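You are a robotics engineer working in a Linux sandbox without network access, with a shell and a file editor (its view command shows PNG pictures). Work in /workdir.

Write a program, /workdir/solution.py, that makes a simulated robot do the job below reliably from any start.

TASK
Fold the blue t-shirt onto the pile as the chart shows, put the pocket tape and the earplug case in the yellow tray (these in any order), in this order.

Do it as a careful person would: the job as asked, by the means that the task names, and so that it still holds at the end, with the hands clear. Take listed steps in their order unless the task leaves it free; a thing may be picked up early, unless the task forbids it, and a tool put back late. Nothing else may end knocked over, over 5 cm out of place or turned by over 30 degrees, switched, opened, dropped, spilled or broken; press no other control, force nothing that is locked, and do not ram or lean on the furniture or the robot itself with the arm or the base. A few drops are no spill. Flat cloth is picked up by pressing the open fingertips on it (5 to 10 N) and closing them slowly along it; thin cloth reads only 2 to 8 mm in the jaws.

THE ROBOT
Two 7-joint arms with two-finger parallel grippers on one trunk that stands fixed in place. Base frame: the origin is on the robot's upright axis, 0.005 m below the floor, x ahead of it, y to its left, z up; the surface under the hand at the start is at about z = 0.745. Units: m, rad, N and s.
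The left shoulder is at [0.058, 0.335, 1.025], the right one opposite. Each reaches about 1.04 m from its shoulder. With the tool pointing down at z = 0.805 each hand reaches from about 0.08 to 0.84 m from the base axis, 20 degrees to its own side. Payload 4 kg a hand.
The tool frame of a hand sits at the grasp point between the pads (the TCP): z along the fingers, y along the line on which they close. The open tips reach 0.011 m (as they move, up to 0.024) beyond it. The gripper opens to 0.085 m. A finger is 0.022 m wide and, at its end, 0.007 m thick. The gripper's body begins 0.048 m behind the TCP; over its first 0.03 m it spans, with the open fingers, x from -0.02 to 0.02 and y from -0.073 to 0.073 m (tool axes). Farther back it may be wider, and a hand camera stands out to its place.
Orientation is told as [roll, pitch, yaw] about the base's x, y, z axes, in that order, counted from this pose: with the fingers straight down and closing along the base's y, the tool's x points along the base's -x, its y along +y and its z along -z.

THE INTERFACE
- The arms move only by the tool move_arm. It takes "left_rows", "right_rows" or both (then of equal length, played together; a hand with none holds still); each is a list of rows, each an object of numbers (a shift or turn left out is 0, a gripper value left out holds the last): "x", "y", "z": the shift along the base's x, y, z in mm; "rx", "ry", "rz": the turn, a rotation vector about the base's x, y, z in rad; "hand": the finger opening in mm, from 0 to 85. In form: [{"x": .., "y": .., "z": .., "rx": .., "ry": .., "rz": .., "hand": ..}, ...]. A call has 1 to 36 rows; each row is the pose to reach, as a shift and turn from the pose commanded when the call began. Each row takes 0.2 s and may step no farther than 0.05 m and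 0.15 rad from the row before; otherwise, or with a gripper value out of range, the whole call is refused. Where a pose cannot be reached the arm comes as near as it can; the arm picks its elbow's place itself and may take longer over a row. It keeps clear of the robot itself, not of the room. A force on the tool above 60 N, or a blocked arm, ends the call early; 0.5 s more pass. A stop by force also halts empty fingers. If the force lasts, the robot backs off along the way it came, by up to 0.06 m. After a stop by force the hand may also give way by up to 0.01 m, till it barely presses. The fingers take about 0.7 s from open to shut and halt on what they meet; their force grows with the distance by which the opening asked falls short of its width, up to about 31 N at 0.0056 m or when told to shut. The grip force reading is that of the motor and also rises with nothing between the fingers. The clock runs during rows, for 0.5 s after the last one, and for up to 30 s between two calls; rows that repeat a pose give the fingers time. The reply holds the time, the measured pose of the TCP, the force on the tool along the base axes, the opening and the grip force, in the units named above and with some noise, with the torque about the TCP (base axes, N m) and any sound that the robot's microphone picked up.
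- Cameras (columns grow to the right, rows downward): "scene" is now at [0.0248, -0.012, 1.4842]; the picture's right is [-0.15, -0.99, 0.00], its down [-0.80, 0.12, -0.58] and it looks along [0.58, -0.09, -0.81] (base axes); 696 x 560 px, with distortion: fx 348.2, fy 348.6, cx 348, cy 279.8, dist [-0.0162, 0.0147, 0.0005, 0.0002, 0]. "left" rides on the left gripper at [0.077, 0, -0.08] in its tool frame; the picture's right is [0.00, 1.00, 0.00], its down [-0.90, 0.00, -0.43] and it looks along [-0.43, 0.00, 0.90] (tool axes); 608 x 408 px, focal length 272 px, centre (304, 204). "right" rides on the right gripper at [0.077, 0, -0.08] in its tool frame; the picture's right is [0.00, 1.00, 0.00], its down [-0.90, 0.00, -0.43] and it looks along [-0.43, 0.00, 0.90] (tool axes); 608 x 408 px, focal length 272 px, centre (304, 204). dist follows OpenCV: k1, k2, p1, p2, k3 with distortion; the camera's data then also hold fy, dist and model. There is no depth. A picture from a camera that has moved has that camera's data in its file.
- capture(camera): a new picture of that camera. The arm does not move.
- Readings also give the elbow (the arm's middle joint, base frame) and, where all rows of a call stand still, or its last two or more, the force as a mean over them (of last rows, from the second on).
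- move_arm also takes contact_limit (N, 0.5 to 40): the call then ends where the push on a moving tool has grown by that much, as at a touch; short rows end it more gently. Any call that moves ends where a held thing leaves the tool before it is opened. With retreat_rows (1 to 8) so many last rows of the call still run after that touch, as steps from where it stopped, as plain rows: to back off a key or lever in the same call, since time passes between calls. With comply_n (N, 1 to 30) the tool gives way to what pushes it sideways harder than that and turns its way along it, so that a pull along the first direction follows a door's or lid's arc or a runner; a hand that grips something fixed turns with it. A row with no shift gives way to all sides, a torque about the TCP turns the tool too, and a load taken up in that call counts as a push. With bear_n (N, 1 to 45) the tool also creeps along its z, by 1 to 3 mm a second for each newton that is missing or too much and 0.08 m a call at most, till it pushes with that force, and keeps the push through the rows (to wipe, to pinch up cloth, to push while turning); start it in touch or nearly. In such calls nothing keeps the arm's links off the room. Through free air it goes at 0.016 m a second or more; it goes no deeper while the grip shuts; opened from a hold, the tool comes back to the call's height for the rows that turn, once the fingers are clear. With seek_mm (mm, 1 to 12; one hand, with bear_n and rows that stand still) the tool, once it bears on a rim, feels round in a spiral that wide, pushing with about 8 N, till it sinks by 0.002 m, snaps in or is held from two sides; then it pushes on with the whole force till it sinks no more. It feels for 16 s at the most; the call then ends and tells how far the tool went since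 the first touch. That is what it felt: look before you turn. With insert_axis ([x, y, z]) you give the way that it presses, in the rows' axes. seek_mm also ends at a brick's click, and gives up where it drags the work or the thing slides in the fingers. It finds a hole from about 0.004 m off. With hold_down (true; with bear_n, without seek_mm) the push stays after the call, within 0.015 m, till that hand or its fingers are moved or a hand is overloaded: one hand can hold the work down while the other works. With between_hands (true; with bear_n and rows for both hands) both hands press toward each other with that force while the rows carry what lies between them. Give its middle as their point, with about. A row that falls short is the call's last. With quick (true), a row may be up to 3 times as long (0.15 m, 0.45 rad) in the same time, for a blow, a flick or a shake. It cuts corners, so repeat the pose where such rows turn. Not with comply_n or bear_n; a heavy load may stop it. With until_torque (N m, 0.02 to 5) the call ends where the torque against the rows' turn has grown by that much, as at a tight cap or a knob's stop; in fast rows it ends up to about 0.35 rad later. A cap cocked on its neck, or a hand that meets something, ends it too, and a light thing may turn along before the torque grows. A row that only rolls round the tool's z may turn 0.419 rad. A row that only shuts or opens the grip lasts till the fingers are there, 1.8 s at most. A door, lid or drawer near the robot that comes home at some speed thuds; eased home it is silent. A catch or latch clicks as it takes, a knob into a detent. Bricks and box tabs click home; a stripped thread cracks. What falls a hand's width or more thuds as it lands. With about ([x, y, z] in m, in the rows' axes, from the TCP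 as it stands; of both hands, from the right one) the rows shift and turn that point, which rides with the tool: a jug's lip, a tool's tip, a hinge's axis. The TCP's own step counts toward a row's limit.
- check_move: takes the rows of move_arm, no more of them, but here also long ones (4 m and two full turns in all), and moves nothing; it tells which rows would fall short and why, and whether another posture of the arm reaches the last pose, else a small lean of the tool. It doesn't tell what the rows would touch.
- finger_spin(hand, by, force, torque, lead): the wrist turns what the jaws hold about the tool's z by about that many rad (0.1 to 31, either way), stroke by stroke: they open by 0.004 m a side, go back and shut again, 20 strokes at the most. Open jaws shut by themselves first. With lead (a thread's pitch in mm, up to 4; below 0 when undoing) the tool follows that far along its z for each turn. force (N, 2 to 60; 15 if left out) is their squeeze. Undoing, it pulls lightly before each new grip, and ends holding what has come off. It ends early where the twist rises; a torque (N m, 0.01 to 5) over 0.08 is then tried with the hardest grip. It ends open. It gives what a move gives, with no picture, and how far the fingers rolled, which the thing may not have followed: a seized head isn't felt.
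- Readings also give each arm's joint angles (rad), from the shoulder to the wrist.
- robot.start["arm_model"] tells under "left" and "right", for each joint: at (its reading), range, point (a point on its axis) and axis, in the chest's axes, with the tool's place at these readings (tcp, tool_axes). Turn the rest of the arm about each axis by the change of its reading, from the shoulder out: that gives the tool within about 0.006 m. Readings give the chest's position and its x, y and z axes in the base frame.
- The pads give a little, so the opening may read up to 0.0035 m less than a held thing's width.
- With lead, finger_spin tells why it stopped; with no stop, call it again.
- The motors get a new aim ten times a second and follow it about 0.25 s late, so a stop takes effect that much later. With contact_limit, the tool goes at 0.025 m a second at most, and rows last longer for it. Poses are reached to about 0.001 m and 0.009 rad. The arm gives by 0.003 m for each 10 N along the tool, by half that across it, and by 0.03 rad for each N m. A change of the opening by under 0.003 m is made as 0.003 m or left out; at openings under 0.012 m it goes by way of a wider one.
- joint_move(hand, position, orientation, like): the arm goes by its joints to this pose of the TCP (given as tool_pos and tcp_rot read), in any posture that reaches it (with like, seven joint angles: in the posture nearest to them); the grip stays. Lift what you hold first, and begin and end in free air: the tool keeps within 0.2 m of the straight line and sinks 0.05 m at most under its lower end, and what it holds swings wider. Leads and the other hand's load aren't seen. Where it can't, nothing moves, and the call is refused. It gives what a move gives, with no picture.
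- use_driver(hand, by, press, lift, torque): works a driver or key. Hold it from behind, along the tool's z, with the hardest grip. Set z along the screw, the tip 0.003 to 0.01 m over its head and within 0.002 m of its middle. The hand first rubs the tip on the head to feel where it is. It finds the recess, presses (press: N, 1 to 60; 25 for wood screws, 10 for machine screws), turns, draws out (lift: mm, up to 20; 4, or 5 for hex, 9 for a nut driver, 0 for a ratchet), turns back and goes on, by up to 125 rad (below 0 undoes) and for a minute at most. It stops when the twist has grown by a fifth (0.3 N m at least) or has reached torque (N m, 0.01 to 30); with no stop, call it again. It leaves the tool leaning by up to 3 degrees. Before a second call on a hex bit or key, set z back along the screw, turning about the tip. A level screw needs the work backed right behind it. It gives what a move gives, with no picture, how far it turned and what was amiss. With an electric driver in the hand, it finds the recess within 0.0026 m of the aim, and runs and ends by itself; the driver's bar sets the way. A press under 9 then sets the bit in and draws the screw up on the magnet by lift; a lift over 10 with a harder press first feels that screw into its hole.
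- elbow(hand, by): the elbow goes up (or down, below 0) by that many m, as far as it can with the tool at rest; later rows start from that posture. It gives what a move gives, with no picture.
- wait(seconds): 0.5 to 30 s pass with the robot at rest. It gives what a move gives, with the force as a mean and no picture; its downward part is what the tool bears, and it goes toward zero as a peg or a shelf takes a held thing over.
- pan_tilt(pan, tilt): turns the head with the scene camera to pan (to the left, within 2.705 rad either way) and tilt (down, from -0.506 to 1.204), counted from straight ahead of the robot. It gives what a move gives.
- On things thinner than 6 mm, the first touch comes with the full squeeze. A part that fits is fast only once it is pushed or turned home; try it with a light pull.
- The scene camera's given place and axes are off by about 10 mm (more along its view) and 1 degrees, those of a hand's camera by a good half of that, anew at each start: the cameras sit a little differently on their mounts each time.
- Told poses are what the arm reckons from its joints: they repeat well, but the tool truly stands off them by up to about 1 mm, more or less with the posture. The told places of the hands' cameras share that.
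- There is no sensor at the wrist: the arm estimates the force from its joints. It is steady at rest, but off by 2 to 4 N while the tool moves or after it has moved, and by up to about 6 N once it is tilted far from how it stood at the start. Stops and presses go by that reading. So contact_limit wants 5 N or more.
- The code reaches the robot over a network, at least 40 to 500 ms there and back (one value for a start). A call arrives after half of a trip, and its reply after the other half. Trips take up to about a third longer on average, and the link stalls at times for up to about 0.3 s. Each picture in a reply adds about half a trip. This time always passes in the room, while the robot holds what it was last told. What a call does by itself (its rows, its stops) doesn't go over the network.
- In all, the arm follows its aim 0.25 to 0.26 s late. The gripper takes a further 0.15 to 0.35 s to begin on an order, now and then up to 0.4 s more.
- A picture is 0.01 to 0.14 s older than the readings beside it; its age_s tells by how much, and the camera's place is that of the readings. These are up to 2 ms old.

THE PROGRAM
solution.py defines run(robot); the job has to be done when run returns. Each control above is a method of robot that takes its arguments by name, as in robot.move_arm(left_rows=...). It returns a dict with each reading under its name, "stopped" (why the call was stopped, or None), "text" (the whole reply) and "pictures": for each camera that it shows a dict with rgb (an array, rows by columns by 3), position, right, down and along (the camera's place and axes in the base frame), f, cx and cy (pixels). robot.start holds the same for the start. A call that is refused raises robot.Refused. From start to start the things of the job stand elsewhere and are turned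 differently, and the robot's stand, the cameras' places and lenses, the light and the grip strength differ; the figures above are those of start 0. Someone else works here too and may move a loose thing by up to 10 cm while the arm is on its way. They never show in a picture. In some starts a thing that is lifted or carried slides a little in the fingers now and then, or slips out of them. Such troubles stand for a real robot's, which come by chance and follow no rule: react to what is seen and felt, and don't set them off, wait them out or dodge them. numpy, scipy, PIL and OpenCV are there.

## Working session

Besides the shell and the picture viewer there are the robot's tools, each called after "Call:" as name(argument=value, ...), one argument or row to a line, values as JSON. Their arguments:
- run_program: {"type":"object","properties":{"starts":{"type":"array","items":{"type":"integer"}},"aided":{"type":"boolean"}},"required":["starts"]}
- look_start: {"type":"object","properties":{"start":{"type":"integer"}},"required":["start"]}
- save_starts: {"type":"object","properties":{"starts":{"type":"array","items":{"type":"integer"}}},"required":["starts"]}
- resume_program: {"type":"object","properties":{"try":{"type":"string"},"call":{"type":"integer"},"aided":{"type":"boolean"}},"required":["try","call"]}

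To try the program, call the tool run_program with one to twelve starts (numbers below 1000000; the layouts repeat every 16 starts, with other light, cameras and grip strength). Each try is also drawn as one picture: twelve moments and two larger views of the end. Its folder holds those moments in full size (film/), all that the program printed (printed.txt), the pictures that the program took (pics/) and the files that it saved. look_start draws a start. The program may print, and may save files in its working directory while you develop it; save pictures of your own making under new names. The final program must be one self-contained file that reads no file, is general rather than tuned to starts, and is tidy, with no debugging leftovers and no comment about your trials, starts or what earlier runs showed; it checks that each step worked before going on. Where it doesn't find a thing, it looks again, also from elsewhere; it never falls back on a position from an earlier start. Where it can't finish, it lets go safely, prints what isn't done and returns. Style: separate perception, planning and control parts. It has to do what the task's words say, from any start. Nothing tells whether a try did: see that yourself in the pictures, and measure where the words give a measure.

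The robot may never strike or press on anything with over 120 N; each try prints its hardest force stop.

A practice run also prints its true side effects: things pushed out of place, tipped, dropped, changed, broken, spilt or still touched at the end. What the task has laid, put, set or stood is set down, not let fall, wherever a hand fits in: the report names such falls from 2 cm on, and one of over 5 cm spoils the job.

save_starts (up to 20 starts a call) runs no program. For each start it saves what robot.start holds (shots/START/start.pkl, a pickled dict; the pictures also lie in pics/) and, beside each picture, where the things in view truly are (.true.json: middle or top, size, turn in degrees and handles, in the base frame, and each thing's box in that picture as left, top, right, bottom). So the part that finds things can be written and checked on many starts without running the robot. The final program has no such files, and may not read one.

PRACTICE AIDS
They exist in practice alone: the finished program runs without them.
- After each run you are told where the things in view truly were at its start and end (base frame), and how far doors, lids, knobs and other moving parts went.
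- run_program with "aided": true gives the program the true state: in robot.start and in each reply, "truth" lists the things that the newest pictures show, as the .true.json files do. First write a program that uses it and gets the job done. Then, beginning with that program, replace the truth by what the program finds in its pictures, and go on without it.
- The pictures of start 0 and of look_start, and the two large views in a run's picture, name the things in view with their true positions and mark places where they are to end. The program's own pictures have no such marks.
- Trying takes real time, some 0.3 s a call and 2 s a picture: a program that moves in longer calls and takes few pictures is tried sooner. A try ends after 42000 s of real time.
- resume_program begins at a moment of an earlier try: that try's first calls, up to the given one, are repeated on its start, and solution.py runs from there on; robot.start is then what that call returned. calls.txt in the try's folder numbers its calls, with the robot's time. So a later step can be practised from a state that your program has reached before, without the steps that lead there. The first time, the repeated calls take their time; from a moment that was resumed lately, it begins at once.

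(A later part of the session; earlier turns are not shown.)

View /tmp/c.png

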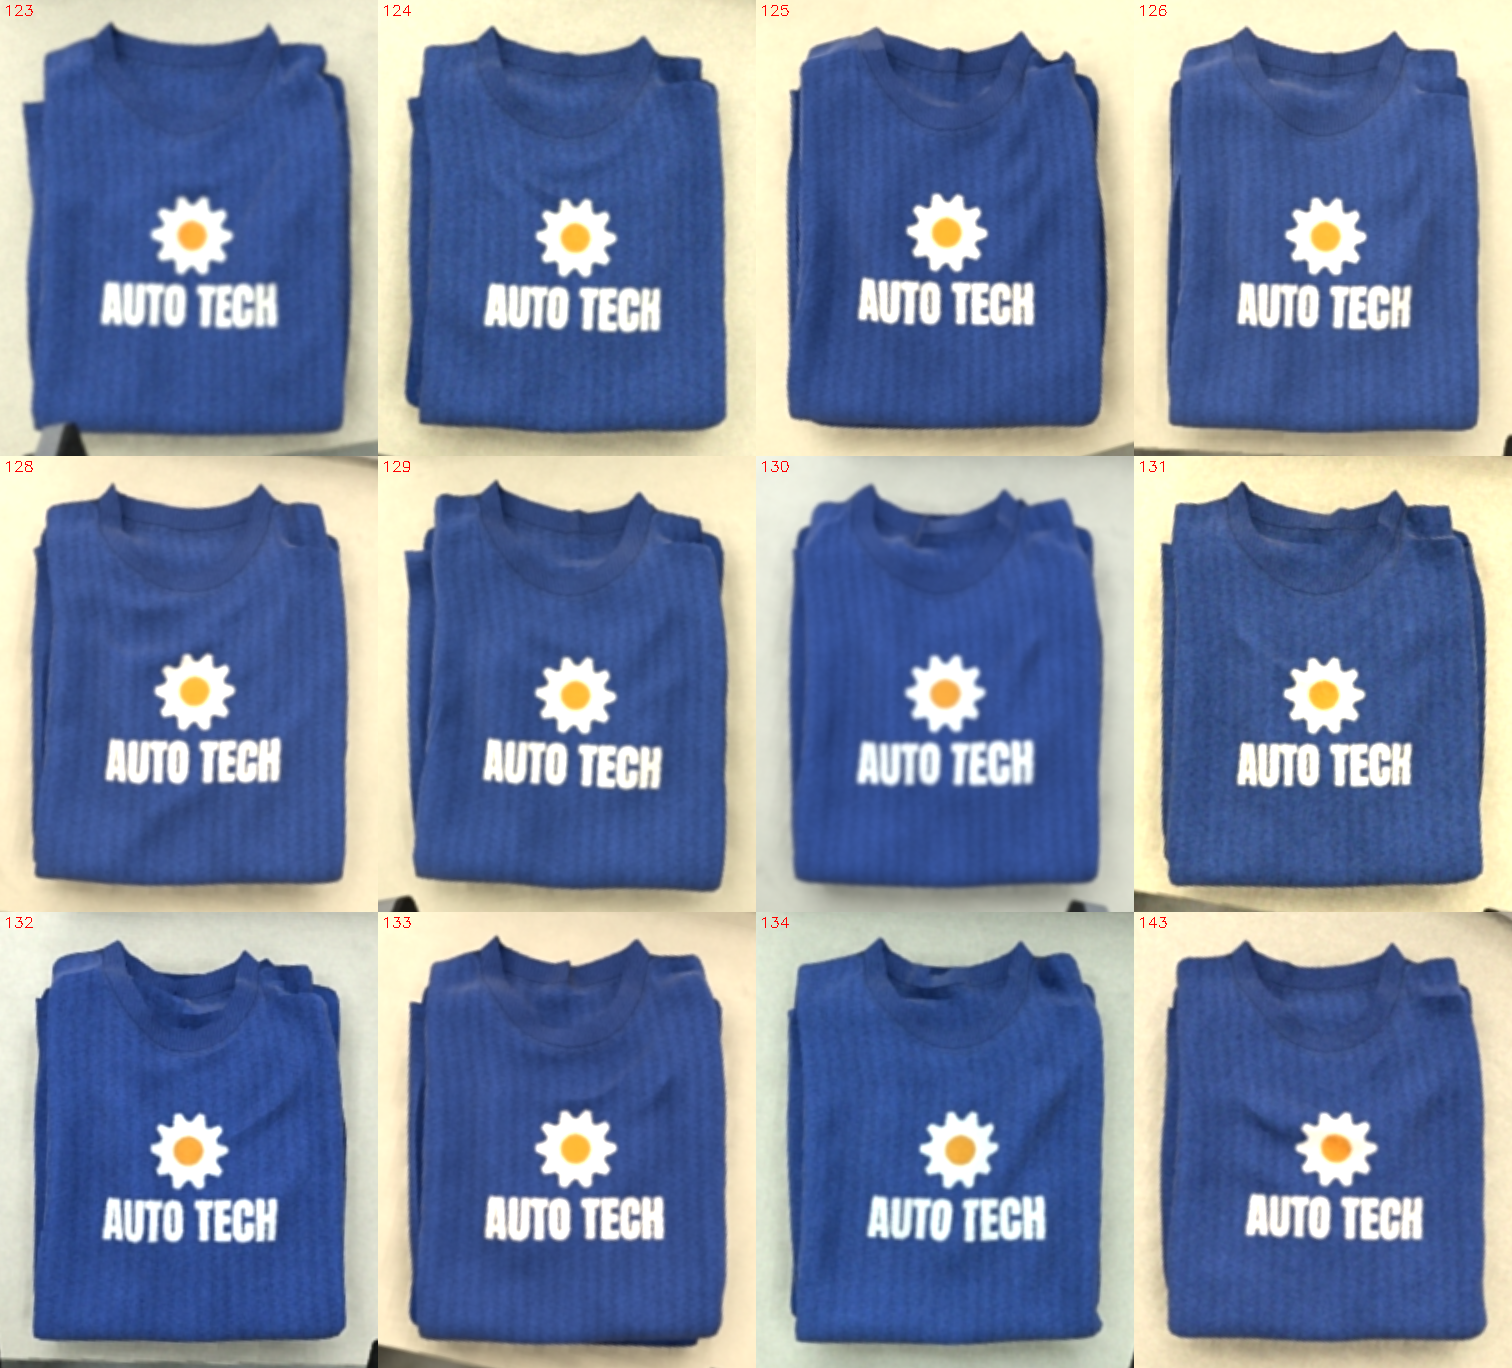

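View /tmp/b.png

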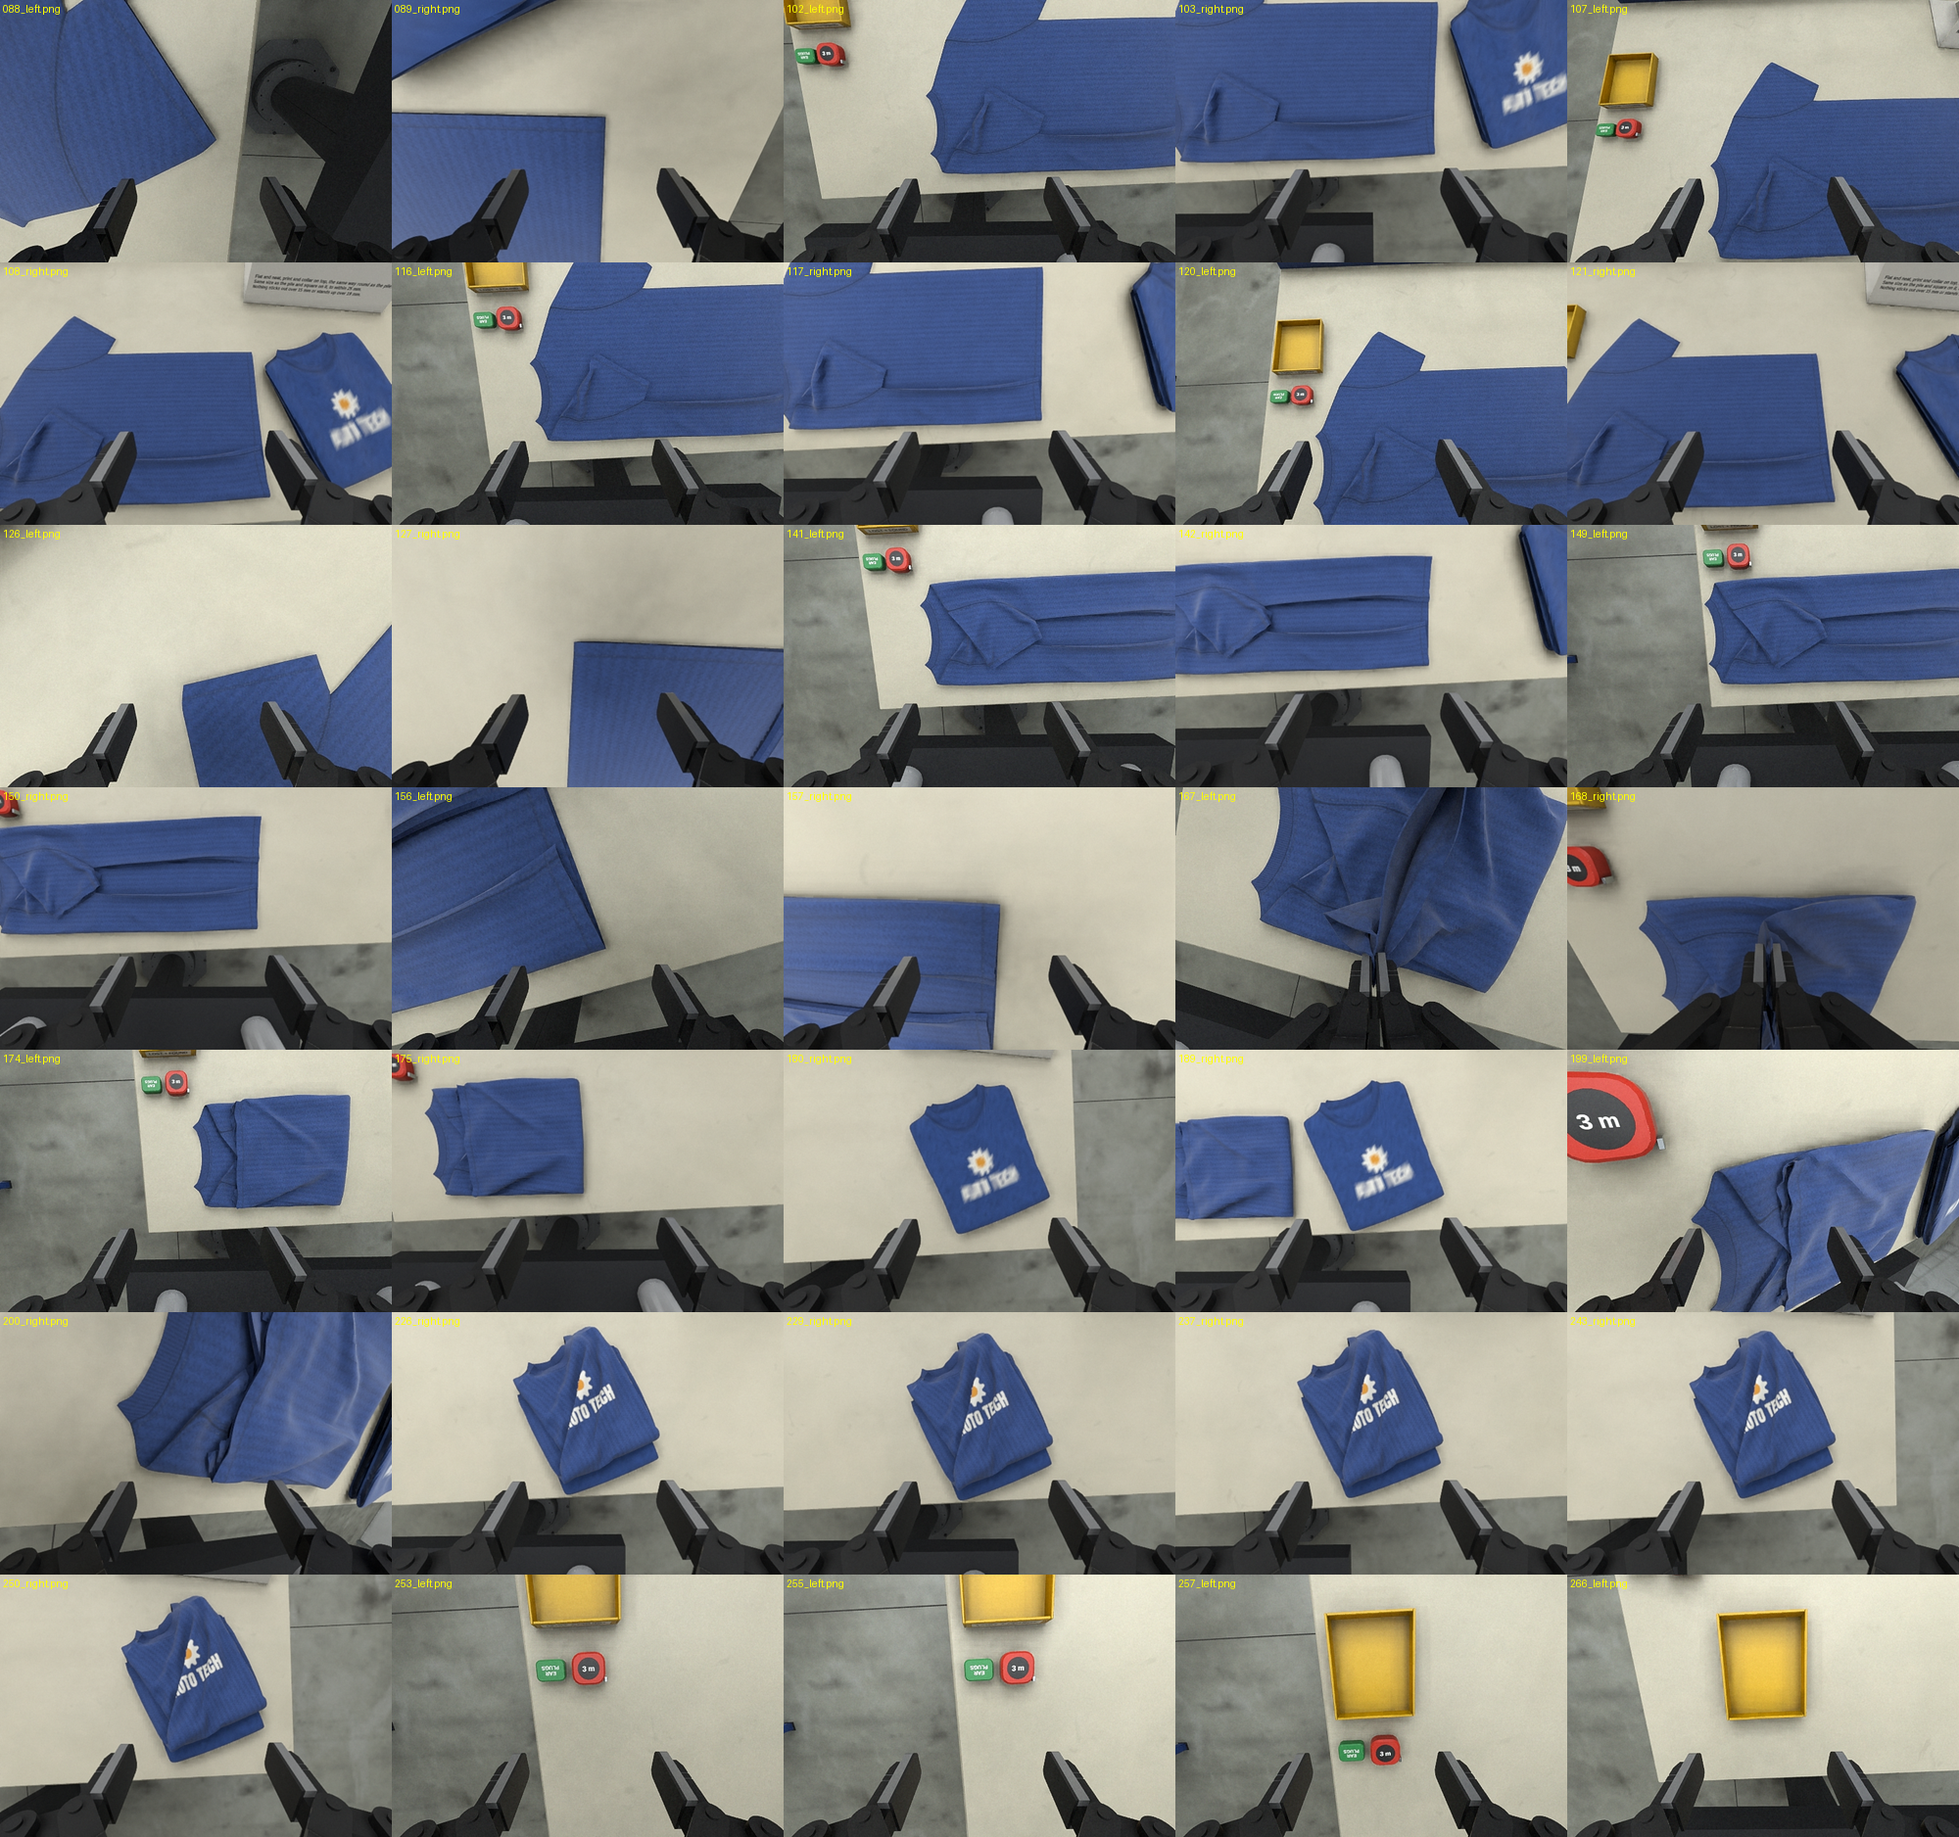

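```bash
cd /workdir && ls runs/070_start137 runs/070_start137/pics && cat runs/070_start137/printed.txt && cat runs/070_start137/calls.txt && wc -l src/*.py
```

```text
runs/070_start137:
calls.txt
film
film.png
pics
printed.txt
solution.py

runs/070_start137/pics:
000_left.json
000_left.png
000_right.json
000_right.png
000_scene.json
000_scene.png
005_scene.json
005_scene.png
007_left.json
007_left.png
009_right.json
009_right.png
Not done: folding the shirt and filling the tray: the shirt does not lie with its collar to the left.
1 8.2 s joint_move
2 15.9 s joint_move
3 16.1 s capture
4 18.8 s move_arm
5 19.0 s capture
6 20.8 s move_arm
7 21.1 s capture
8 23.9 s move_arm
   64 src/a_head.py
  353 src/b_perception.py
  456 src/c_planning.py
  204 src/d_control.py
  139 src/e_scene.py
  369 src/f_job.py
 1585 total
```

```bash
cd /workdir && cat src/a_head.py src/b_perception.py
```

```text
"""Folds a t-shirt onto its pile, then puts the pocket tape and the earplug case in the tray.

Both hands meet only over the front left of the table. So the tray and the small things
are set aside, the shirt is folded there and the pile is drawn next to it; the pile and
the tray go back to their places before the tray is filled.
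"""
from dataclasses import dataclass, replace
from itertools import chain

import cv2
import numpy as np
from scipy import ndimage
from scipy.optimize import least_squares
from scipy.spatial.transform import Rotation

HANDS = ("left", "right")
UP = np.array([0.0, 0.0, 1.0])
NOMINAL_GROUND = 0.745


class Unfinished(Exception):
    """A step did not work and cannot be made good."""


def vec(*values):
    return np.array(values, float)


def unit(v):
    return np.asarray(v, float) / np.linalg.norm(v)


def toward(angle):
    """The level unit vector at this bearing."""
    return vec(np.cos(angle), np.sin(angle))


def bearing(v):
    return float(np.arctan2(v[1], v[0]))


def left_of(v):
    return vec(-v[1], v[0])


def wrap(angle, period=2 * np.pi):
    return (angle + period / 2) % period - period / 2


def at_height(xy, z):
    """Level points, one or many, with a height added."""
    xy = np.asarray(xy, float)[..., :2]
    return np.concatenate([xy, np.full(xy.shape[:-1] + (1,), z)], axis=-1)


def turn(rotvec):
    return Rotation.from_rotvec(rotvec).as_matrix()


def turn_between(first, second):
    """The rotation vector that takes one orientation to another."""
    return Rotation.from_matrix(second @ first.T).as_rotvec()


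# ======================================================================================
# Perception: from pictures to outlines and places in the base frame
# ======================================================================================

WORK_MIDDLE, WORK_RADIUS = vec(0.7, -0.25), 0.8
CAMERA_IN_TOOL = vec(0.077, 0.0, -0.08)
CAMERA_AXES_IN_TOOL = np.array([[0, 1, 0], [-0.9021, 0, -0.4316], [-0.4316, 0, 0.9021]])


@dataclass
class Mount:
    """How a hand camera sits off its told place, and the pixels of the open fingertips."""
    shift: np.ndarray
    roll: float
    tips: np.ndarray


def match_edges(image, edges, search):
    """The shift in pixels that best lays some straight edges on those of an image."""
    slope_x, slope_y = cv2.Sobel(image, -1, 1, 0), cv2.Sobel(image, -1, 0, 1)
    score, zoom = 0, 4
    for edge in edges:
        normal = left_of(unit(edge[-1] - edge[0]))
        slope = (slope_x * normal[0] + slope_y * normal[1]).astype(np.float32)
        patches = [cv2.getRectSubPix(slope, (2 * search + 1,) * 2, p.tolist()) for p in edge]
        score = score + np.log(np.linalg.norm(np.mean(patches, axis=0), axis=-1) + 0.05)
    score = cv2.resize(score, None, fx=zoom, fy=zoom, interpolation=cv2.INTER_CUBIC)
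    row, column = np.unravel_index(score.argmax(), score.shape)
    return (vec(column, row) + 0.5) / zoom - 0.5 - search


def find_mount(picture):
    """Calibrates a hand camera on the edges of the wide open fingertips in its picture."""
    face, inner, outer, tip = 0.010, 0.0425, 0.0505, 0.0097
    ends = [((face, inner + 0.001, tip), (face, outer - 0.001, tip)),
            ((face - 0.001, inner, tip), (face - 0.013, inner, tip)),
            ((face, outer, tip - 0.001), (face, outer, tip - 0.010)),
            ((-face, inner, tip - 0.003), (-face, inner, tip - 0.020))]
    edges = np.array([[np.linspace(a, b, 12) * vec(1, side, 1) for a, b in ends] for side in (-1, 1)])

    def pixels(points, error):
        ray = (points - CAMERA_IN_TOOL - error[:3]) @ CAMERA_AXES_IN_TOOL.T @ turn(UP * error[3])
        return ray[..., :2] / ray[..., 2:] * picture["f"] + vec(picture["cx"], picture["cy"]) - 0.5

    middles, error = edges.mean(axis=(1, 2)), np.zeros(4)
    for blur, search in ((2.5, 45), (1.5, 20), (1.0, 5)):
        image = cv2.GaussianBlur(np.log(picture["rgb"].astype(np.float32) + 12), (0, 0), blur)
        found = pixels(middles, error) + [match_edges(image, finger, search) for finger in pixels(edges, error)]
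        error = least_squares(lambda e: (pixels(middles, e) - found).ravel(), error).x
    return Mount(error[:3], error[3], pixels(edges[:, 0, 0], error))


class View:
    """One picture with the geometry of its camera."""

    def __init__(self, picture, mount=None):
        self.rgb = cv2.GaussianBlur(picture["rgb"].astype(np.float32), (0, 0), 0.6)
        self.place = vec(*picture["position"])
        self.axes = np.array([picture["right"], picture["down"], picture["along"]], float)
        self.focal = vec(picture["f"], picture.get("fy", picture["f"]))
        self.centre = vec(picture["cx"], picture["cy"]) - 0.5
        self.distortion = picture.get("dist", np.zeros(5))
        self.mount = mount
        if mount:
            self.place = self.place + self.axes.T @ CAMERA_AXES_IN_TOOL @ mount.shift
            self.axes = turn(UP * mount.roll).T @ self.axes

    def colours(self, points):
        """The colours at a grid of points, and which of the points are in sight."""
        ray = (points - self.place) @ self.axes.T
        depth = np.maximum(ray[..., 2], 0.01)
        x, y = np.clip(ray[..., 0] / depth, -2, 2), np.clip(ray[..., 1] / depth, -2, 2)
        k1, k2, p1, p2, k3 = self.distortion
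        r2 = x * x + y * y
        gain = 1 + r2 * (k1 + r2 * (k2 + r2 * k3))
        u = (x * gain + 2 * p1 * x * y + p2 * (r2 + 2 * x * x)) * self.focal[0] + self.centre[0]
        v = (y * gain + 2 * p2 * x * y + p1 * (r2 + 2 * y * y)) * self.focal[1] + self.centre[1]
        rows, columns = self.rgb.shape[:2]
        seen = (ray[..., 2] > 0.01) & (u > 0) & (u < columns - 1) & (v > 0) & (v < rows - 1)
        if self.mount:
            (u1, v1), (u2, v2) = self.mount.tips
            seen &= (v < min(v1, v2) - 6) | ((u > u1 + 15) & (u < u2 - 15))
        return cv2.remap(self.rgb, u.astype(np.float32), v.astype(np.float32), cv2.INTER_LINEAR), seen


def excess(first, second):
    return (first - second) / (first + second + 12)


def is_blue(r, g, b):
    return (excess(b, r) > 0.17) & (excess(b, g) > 0.07)


def is_red(r, g, b):
    return (excess(r, g) > 0.27) & (excess(g, b) < 0.25)


def is_green(r, g, b):
    return (excess(g, r) > 0.17) & (excess(g, b) > 0.07)


def is_yellow(r, g, b):
    return (excess(g, b) > 0.25) & (excess(r, g) > -0.03)


def find_outlines(views, colour, height, middle, radius, cell):
    """Outlines of the patches of a colour on a level plane, largest first.

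    Each cell of the plane is taken from the view that sees it most steeply."""
    steps = np.arange(-radius, radius, cell)
    grid = at_height(np.stack(np.meshgrid(steps, steps), axis=-1) + middle, height)
    mask, best = np.zeros(grid.shape[:2], bool), np.zeros(grid.shape[:2])
    for view in views:
        rgb, seen = view.colours(grid)
        steepness = seen * (view.place[2] - height) / np.linalg.norm(grid - view.place, axis=-1)
        mask = np.where(steepness > best, colour(*np.moveaxis(rgb, -1, 0)), mask)
        best = np.maximum(best, steepness)
    mask = cv2.medianBlur(mask.astype(np.uint8), 3)
    contours = cv2.findContours(mask, cv2.RETR_EXTERNAL, cv2.CHAIN_APPROX_NONE)[0]
    return sorted((c[:, 0] * cell - radius + middle for c in contours if len(c) > 8), key=area, reverse=True)


def in_sight(views, points, height):
    """Whether each of the points shows in at least one of the views."""
    return np.any([view.colours(at_height(points[None], height))[1] for view in views], axis=0).all()


def area(outline):
    return cv2.contourArea(outline.astype(np.float32))


def centroid(outline):
    moments = cv2.moments((outline * 1000).astype(np.float32))
    return vec(moments["m10"], moments["m01"]) / moments["m00"] / 1000


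def distance_to(outline, point):
    """How far a point lies outside an outline; below zero inside."""
    return -cv2.pointPolygonTest(outline.astype(np.float32), point.tolist(), True)


def hull(*point_sets):
    return cv2.convexHull(np.vstack(point_sets).astype(np.float32))[:, 0].astype(float)


def farthest(outline, direction):
    """The point where an outline reaches farthest in a direction."""
    reach = outline @ unit(direction)
    return outline[reach > reach.max() - 0.001].mean(axis=0)


def corner_near(outline, place, direction, within):
    """The corner of an outline that points in a direction and lies near a place, or None."""
    near = outline[np.linalg.norm(outline - place, axis=1) < within]
    return farthest(near, direction) if len(near) >= 20 else None


def square_directions(outline):
    """The four directions along which most of an outline runs."""
    cell = np.median(np.abs(np.diff(outline, axis=0)).max(axis=1))
    chords = np.roll(outline, int(0.08 / cell), axis=0) - outline
    angles = np.arctan2(chords[:, 1], chords[:, 0])
    trials = np.arange(0, np.pi / 2, 0.002)
    votes = np.exp(-0.5 * (wrap(angles - trials[:, None], np.pi / 2) / 0.05) ** 2).sum(axis=1)
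    return [toward(trials[votes.argmax()] + k * np.pi / 2) for k in range(4)]


class Garment:
    """The outline of a flat or folded shirt; `up` points to its collar, `right` across it."""

    def __init__(self, outline, collar_side=None):
        self.outline = outline
        directions = square_directions(outline)
        if collar_side is None:
            self.up = -max(directions, key=self.straight_length)
        else:
            self.up = max(directions, key=lambda d: d @ collar_side)
        self.right = -left_of(self.up)
        along = outline @ self.up
        self.top = along.max()
        self.bottom = np.median(along[along < along.min() + 0.03])
        self.length = self.top - self.bottom
        self.sides = self.sides_between(self.bottom + 0.03, self.bottom + 0.28)
        self.width = self.sides[1] - self.sides[0]

    def straight_length(self, direction):
        """How much of the outline lies along its very end in this direction."""
        reach = self.outline @ direction
        return np.mean(reach > np.percentile(reach, 99) - 0.008)

    def sides_between(self, low, high):
        """Where the two side edges run in a stretch of the length."""
        along, across = self.outline @ self.up, self.outline @ self.right
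        bands = [across[np.abs(along - at) < 0.005] for at in np.arange(low, high, 0.01)]
        return np.median([(band.min(), band.max()) for band in bands if len(band)], axis=0)

    def point(self, along, across):
        return self.up * along + self.right * across

    def edge(self, along, across):
        """How far the shirt reaches in one of its four directions."""
        return {(1, 0): self.top, (-1, 0): -self.bottom, (0, 1): self.sides[1], (0, -1): -self.sides[0]}[along, across]

    def shoulders(self):
        """Where along the shirt the two corners beside the collar lie."""
        return np.mean([farthest(self.outline, self.point(0.7, side)) for side in (-1, 1)], axis=0) @ self.up

    def neck(self):
        """Where across the shirt the middle between the two points of the collar lies."""
        points = [farthest(self.outline, self.up + side * 0.25 * self.right) for side in (-1, 1)]
        return np.mean(points, axis=0) @ self.right

    def collar(self):
        return self.point(self.top, self.neck())

    def middle(self):
        return self.point((self.top + self.bottom) / 2, self.sides.mean())

    def bottom_middle(self):
        return self.point(self.bottom, self.sides.mean())


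def find_flat_shirt(view, ground):
    """The blue patch that is as large as a spread shirt, or None."""
    outlines = find_outlines([view], is_blue, ground, WORK_MIDDLE, WORK_RADIUS, 0.004)
    return Garment(outlines[0]) if outlines and area(outlines[0]) > 0.2 else None


def find_pile_middle(view, height, shirt):
    """The middle of a broad blue patch beside the shirt, or None."""
    for outline in find_outlines([view], is_blue, height, WORK_MIDDLE, WORK_RADIUS, 0.004):
        if area(outline) > 0.03 and box_around(outline).width > 0.14:
            if distance_to(shirt.outline, centroid(outline)) > 0.03:
                return centroid(outline)
    return None


def find_print(view, garment, height):
    """The middle of the print, which is not blue, on top of a folded shirt; None if it shows none."""
    along, across = np.meshgrid(np.linspace(-0.14, 0.12, 130), np.linspace(-0.1, 0.1, 100))
    points = garment.middle() + garment.point(along[..., None], across[..., None])
    printed = ~is_blue(*np.moveaxis(view.colours(at_height(points, height))[0], -1, 0))
    return points[printed].mean(axis=0) if printed.mean() > 0.05 else None


def overhang(stack, pile):
    """How far the outline of a pile has grown on its worst side."""
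    sides = np.column_stack([pile.up, -pile.up, pile.right, -pile.right])
    return np.max(np.percentile(stack.outline @ sides, 97, axis=0) - np.percentile(pile.outline @ sides, 97, axis=0))


@dataclass
class Box:
    """The footprint of a rigid thing; `along` is the direction of its longer side."""
    middle: np.ndarray
    along: np.ndarray
    length: float
    width: float

    def corners(self):
        a, b = self.along * self.length / 2, left_of(self.along) * self.width / 2
        return self.middle + np.array([a + b, a - b, -a - b, b - a])


def box_around(outline):
    middle, (a, b), degrees = cv2.minAreaRect((outline * 1000).astype(np.float32))
    along = toward(np.radians(degrees if a > b else degrees + 90))
    return Box(vec(*middle) / 1000, along, max(a, b) / 1000, min(a, b) / 1000)


@dataclass(frozen=True)
class Thing:
    name: str
    colour: object
    length: float
    width: float
    height: float
    outline_height: float


TAPE = Thing("pocket tape", is_red, 0.055, 0.050, 0.026, 0.017)
CASE = Thing("earplug case", is_green, 0.046, 0.034, 0.020, 0.013)
TRAY = Thing("yellow tray", is_yellow, 0.160, 0.130, 0.030, 0.030)
TRAY_WALL, TRAY_FLOOR = 0.005, 0.004


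def find_thing(view, thing, ground, middle, radius, tolerance=0.25):
    """The footprint of the patch that has a thing's colour and about its size, or None."""
    outlines = find_outlines([view], thing.colour, ground + thing.outline_height, middle, radius, radius / 250)
    for box in map(box_around, outlines):
        if max(abs(box.length / thing.length - 1), abs(box.width / thing.width - 1)) < tolerance:
            return box
    return None


def walls_of(tray):
    """The footprints of the tray's four walls."""
    inside = replace(tray, length=tray.length - 2 * TRAY_WALL, width=tray.width - 2 * TRAY_WALL)
    return [hull(tray.corners()[[k - 1, k]], inside.corners()[[k - 1, k]]) for k in range(4)]


def lies_in_tray(box, tray):
    return all(distance_to(tray.corners(), corner) < 0.002 for corner in box.corners())


def find_table_edge(view, height, start, outward, span=0.09, search=0.35):
    """The point where the bright top ends, going outward from a point on it."""
    steps, offsets = np.arange(0, search, 0.002), np.linspace(-span, span, 40)
    drops = []
    for skew in np.arange(-0.15, 0.15, 0.01):
        line = offsets[:, None] * (left_of(outward) + skew * outward)
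        rgb, seen = view.colours(at_height(start + steps[:, None, None] * outward + line, height))
        slope = ndimage.gaussian_filter1d(np.log(rgb[..., 0] + 10), 1.5, axis=0, order=1)
        drops.append(np.percentile(-slope * ndimage.minimum_filter1d(seen, 13, axis=0), 25, axis=1))
    drops = np.max(drops, axis=0)
    if drops.max() < 0.03:
        return None
    first = np.argmax(drops > max(0.03, 0.3 * drops.max()))
    return start + outward * steps[first + drops[first:first + 6].argmax()]


@dataclass
class Table:
    """The near left corner of the top, and the directions away from the robot and to its left."""
    corner: np.ndarray
    away: np.ndarray
    left: np.ndarray

    def from_front(self, points):
        return (points - self.corner) @ self.away

    def from_left(self, points):
        return (self.corner - points) @ self.left

    def point(self, from_front, from_left):
        return self.corner + self.away * from_front - self.left * from_left


def find_front_edge(view, height, shirt):
    """The point of the table's front edge that lies below a view, or None."""
    return find_table_edge(view, height, shirt.point(view.place[:2] @ shirt.up, shirt.sides[0] - 0.02), -shirt.right)


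def find_table(left_view, right_view, height, shirt):
    """The table from two views above its front edge, or None."""
    front, other = (find_front_edge(view, height, shirt) for view in (left_view, right_view))
    if front is None or other is None:
        return None
    left = unit(front - other)
    away = -left_of(left)
    side = find_table_edge(left_view, height, front + away * 0.11 + left * (shirt.top + 0.05 - front @ shirt.up), left)
    return None if side is None else Table(front + left * ((side - front) @ left), away, left)
```

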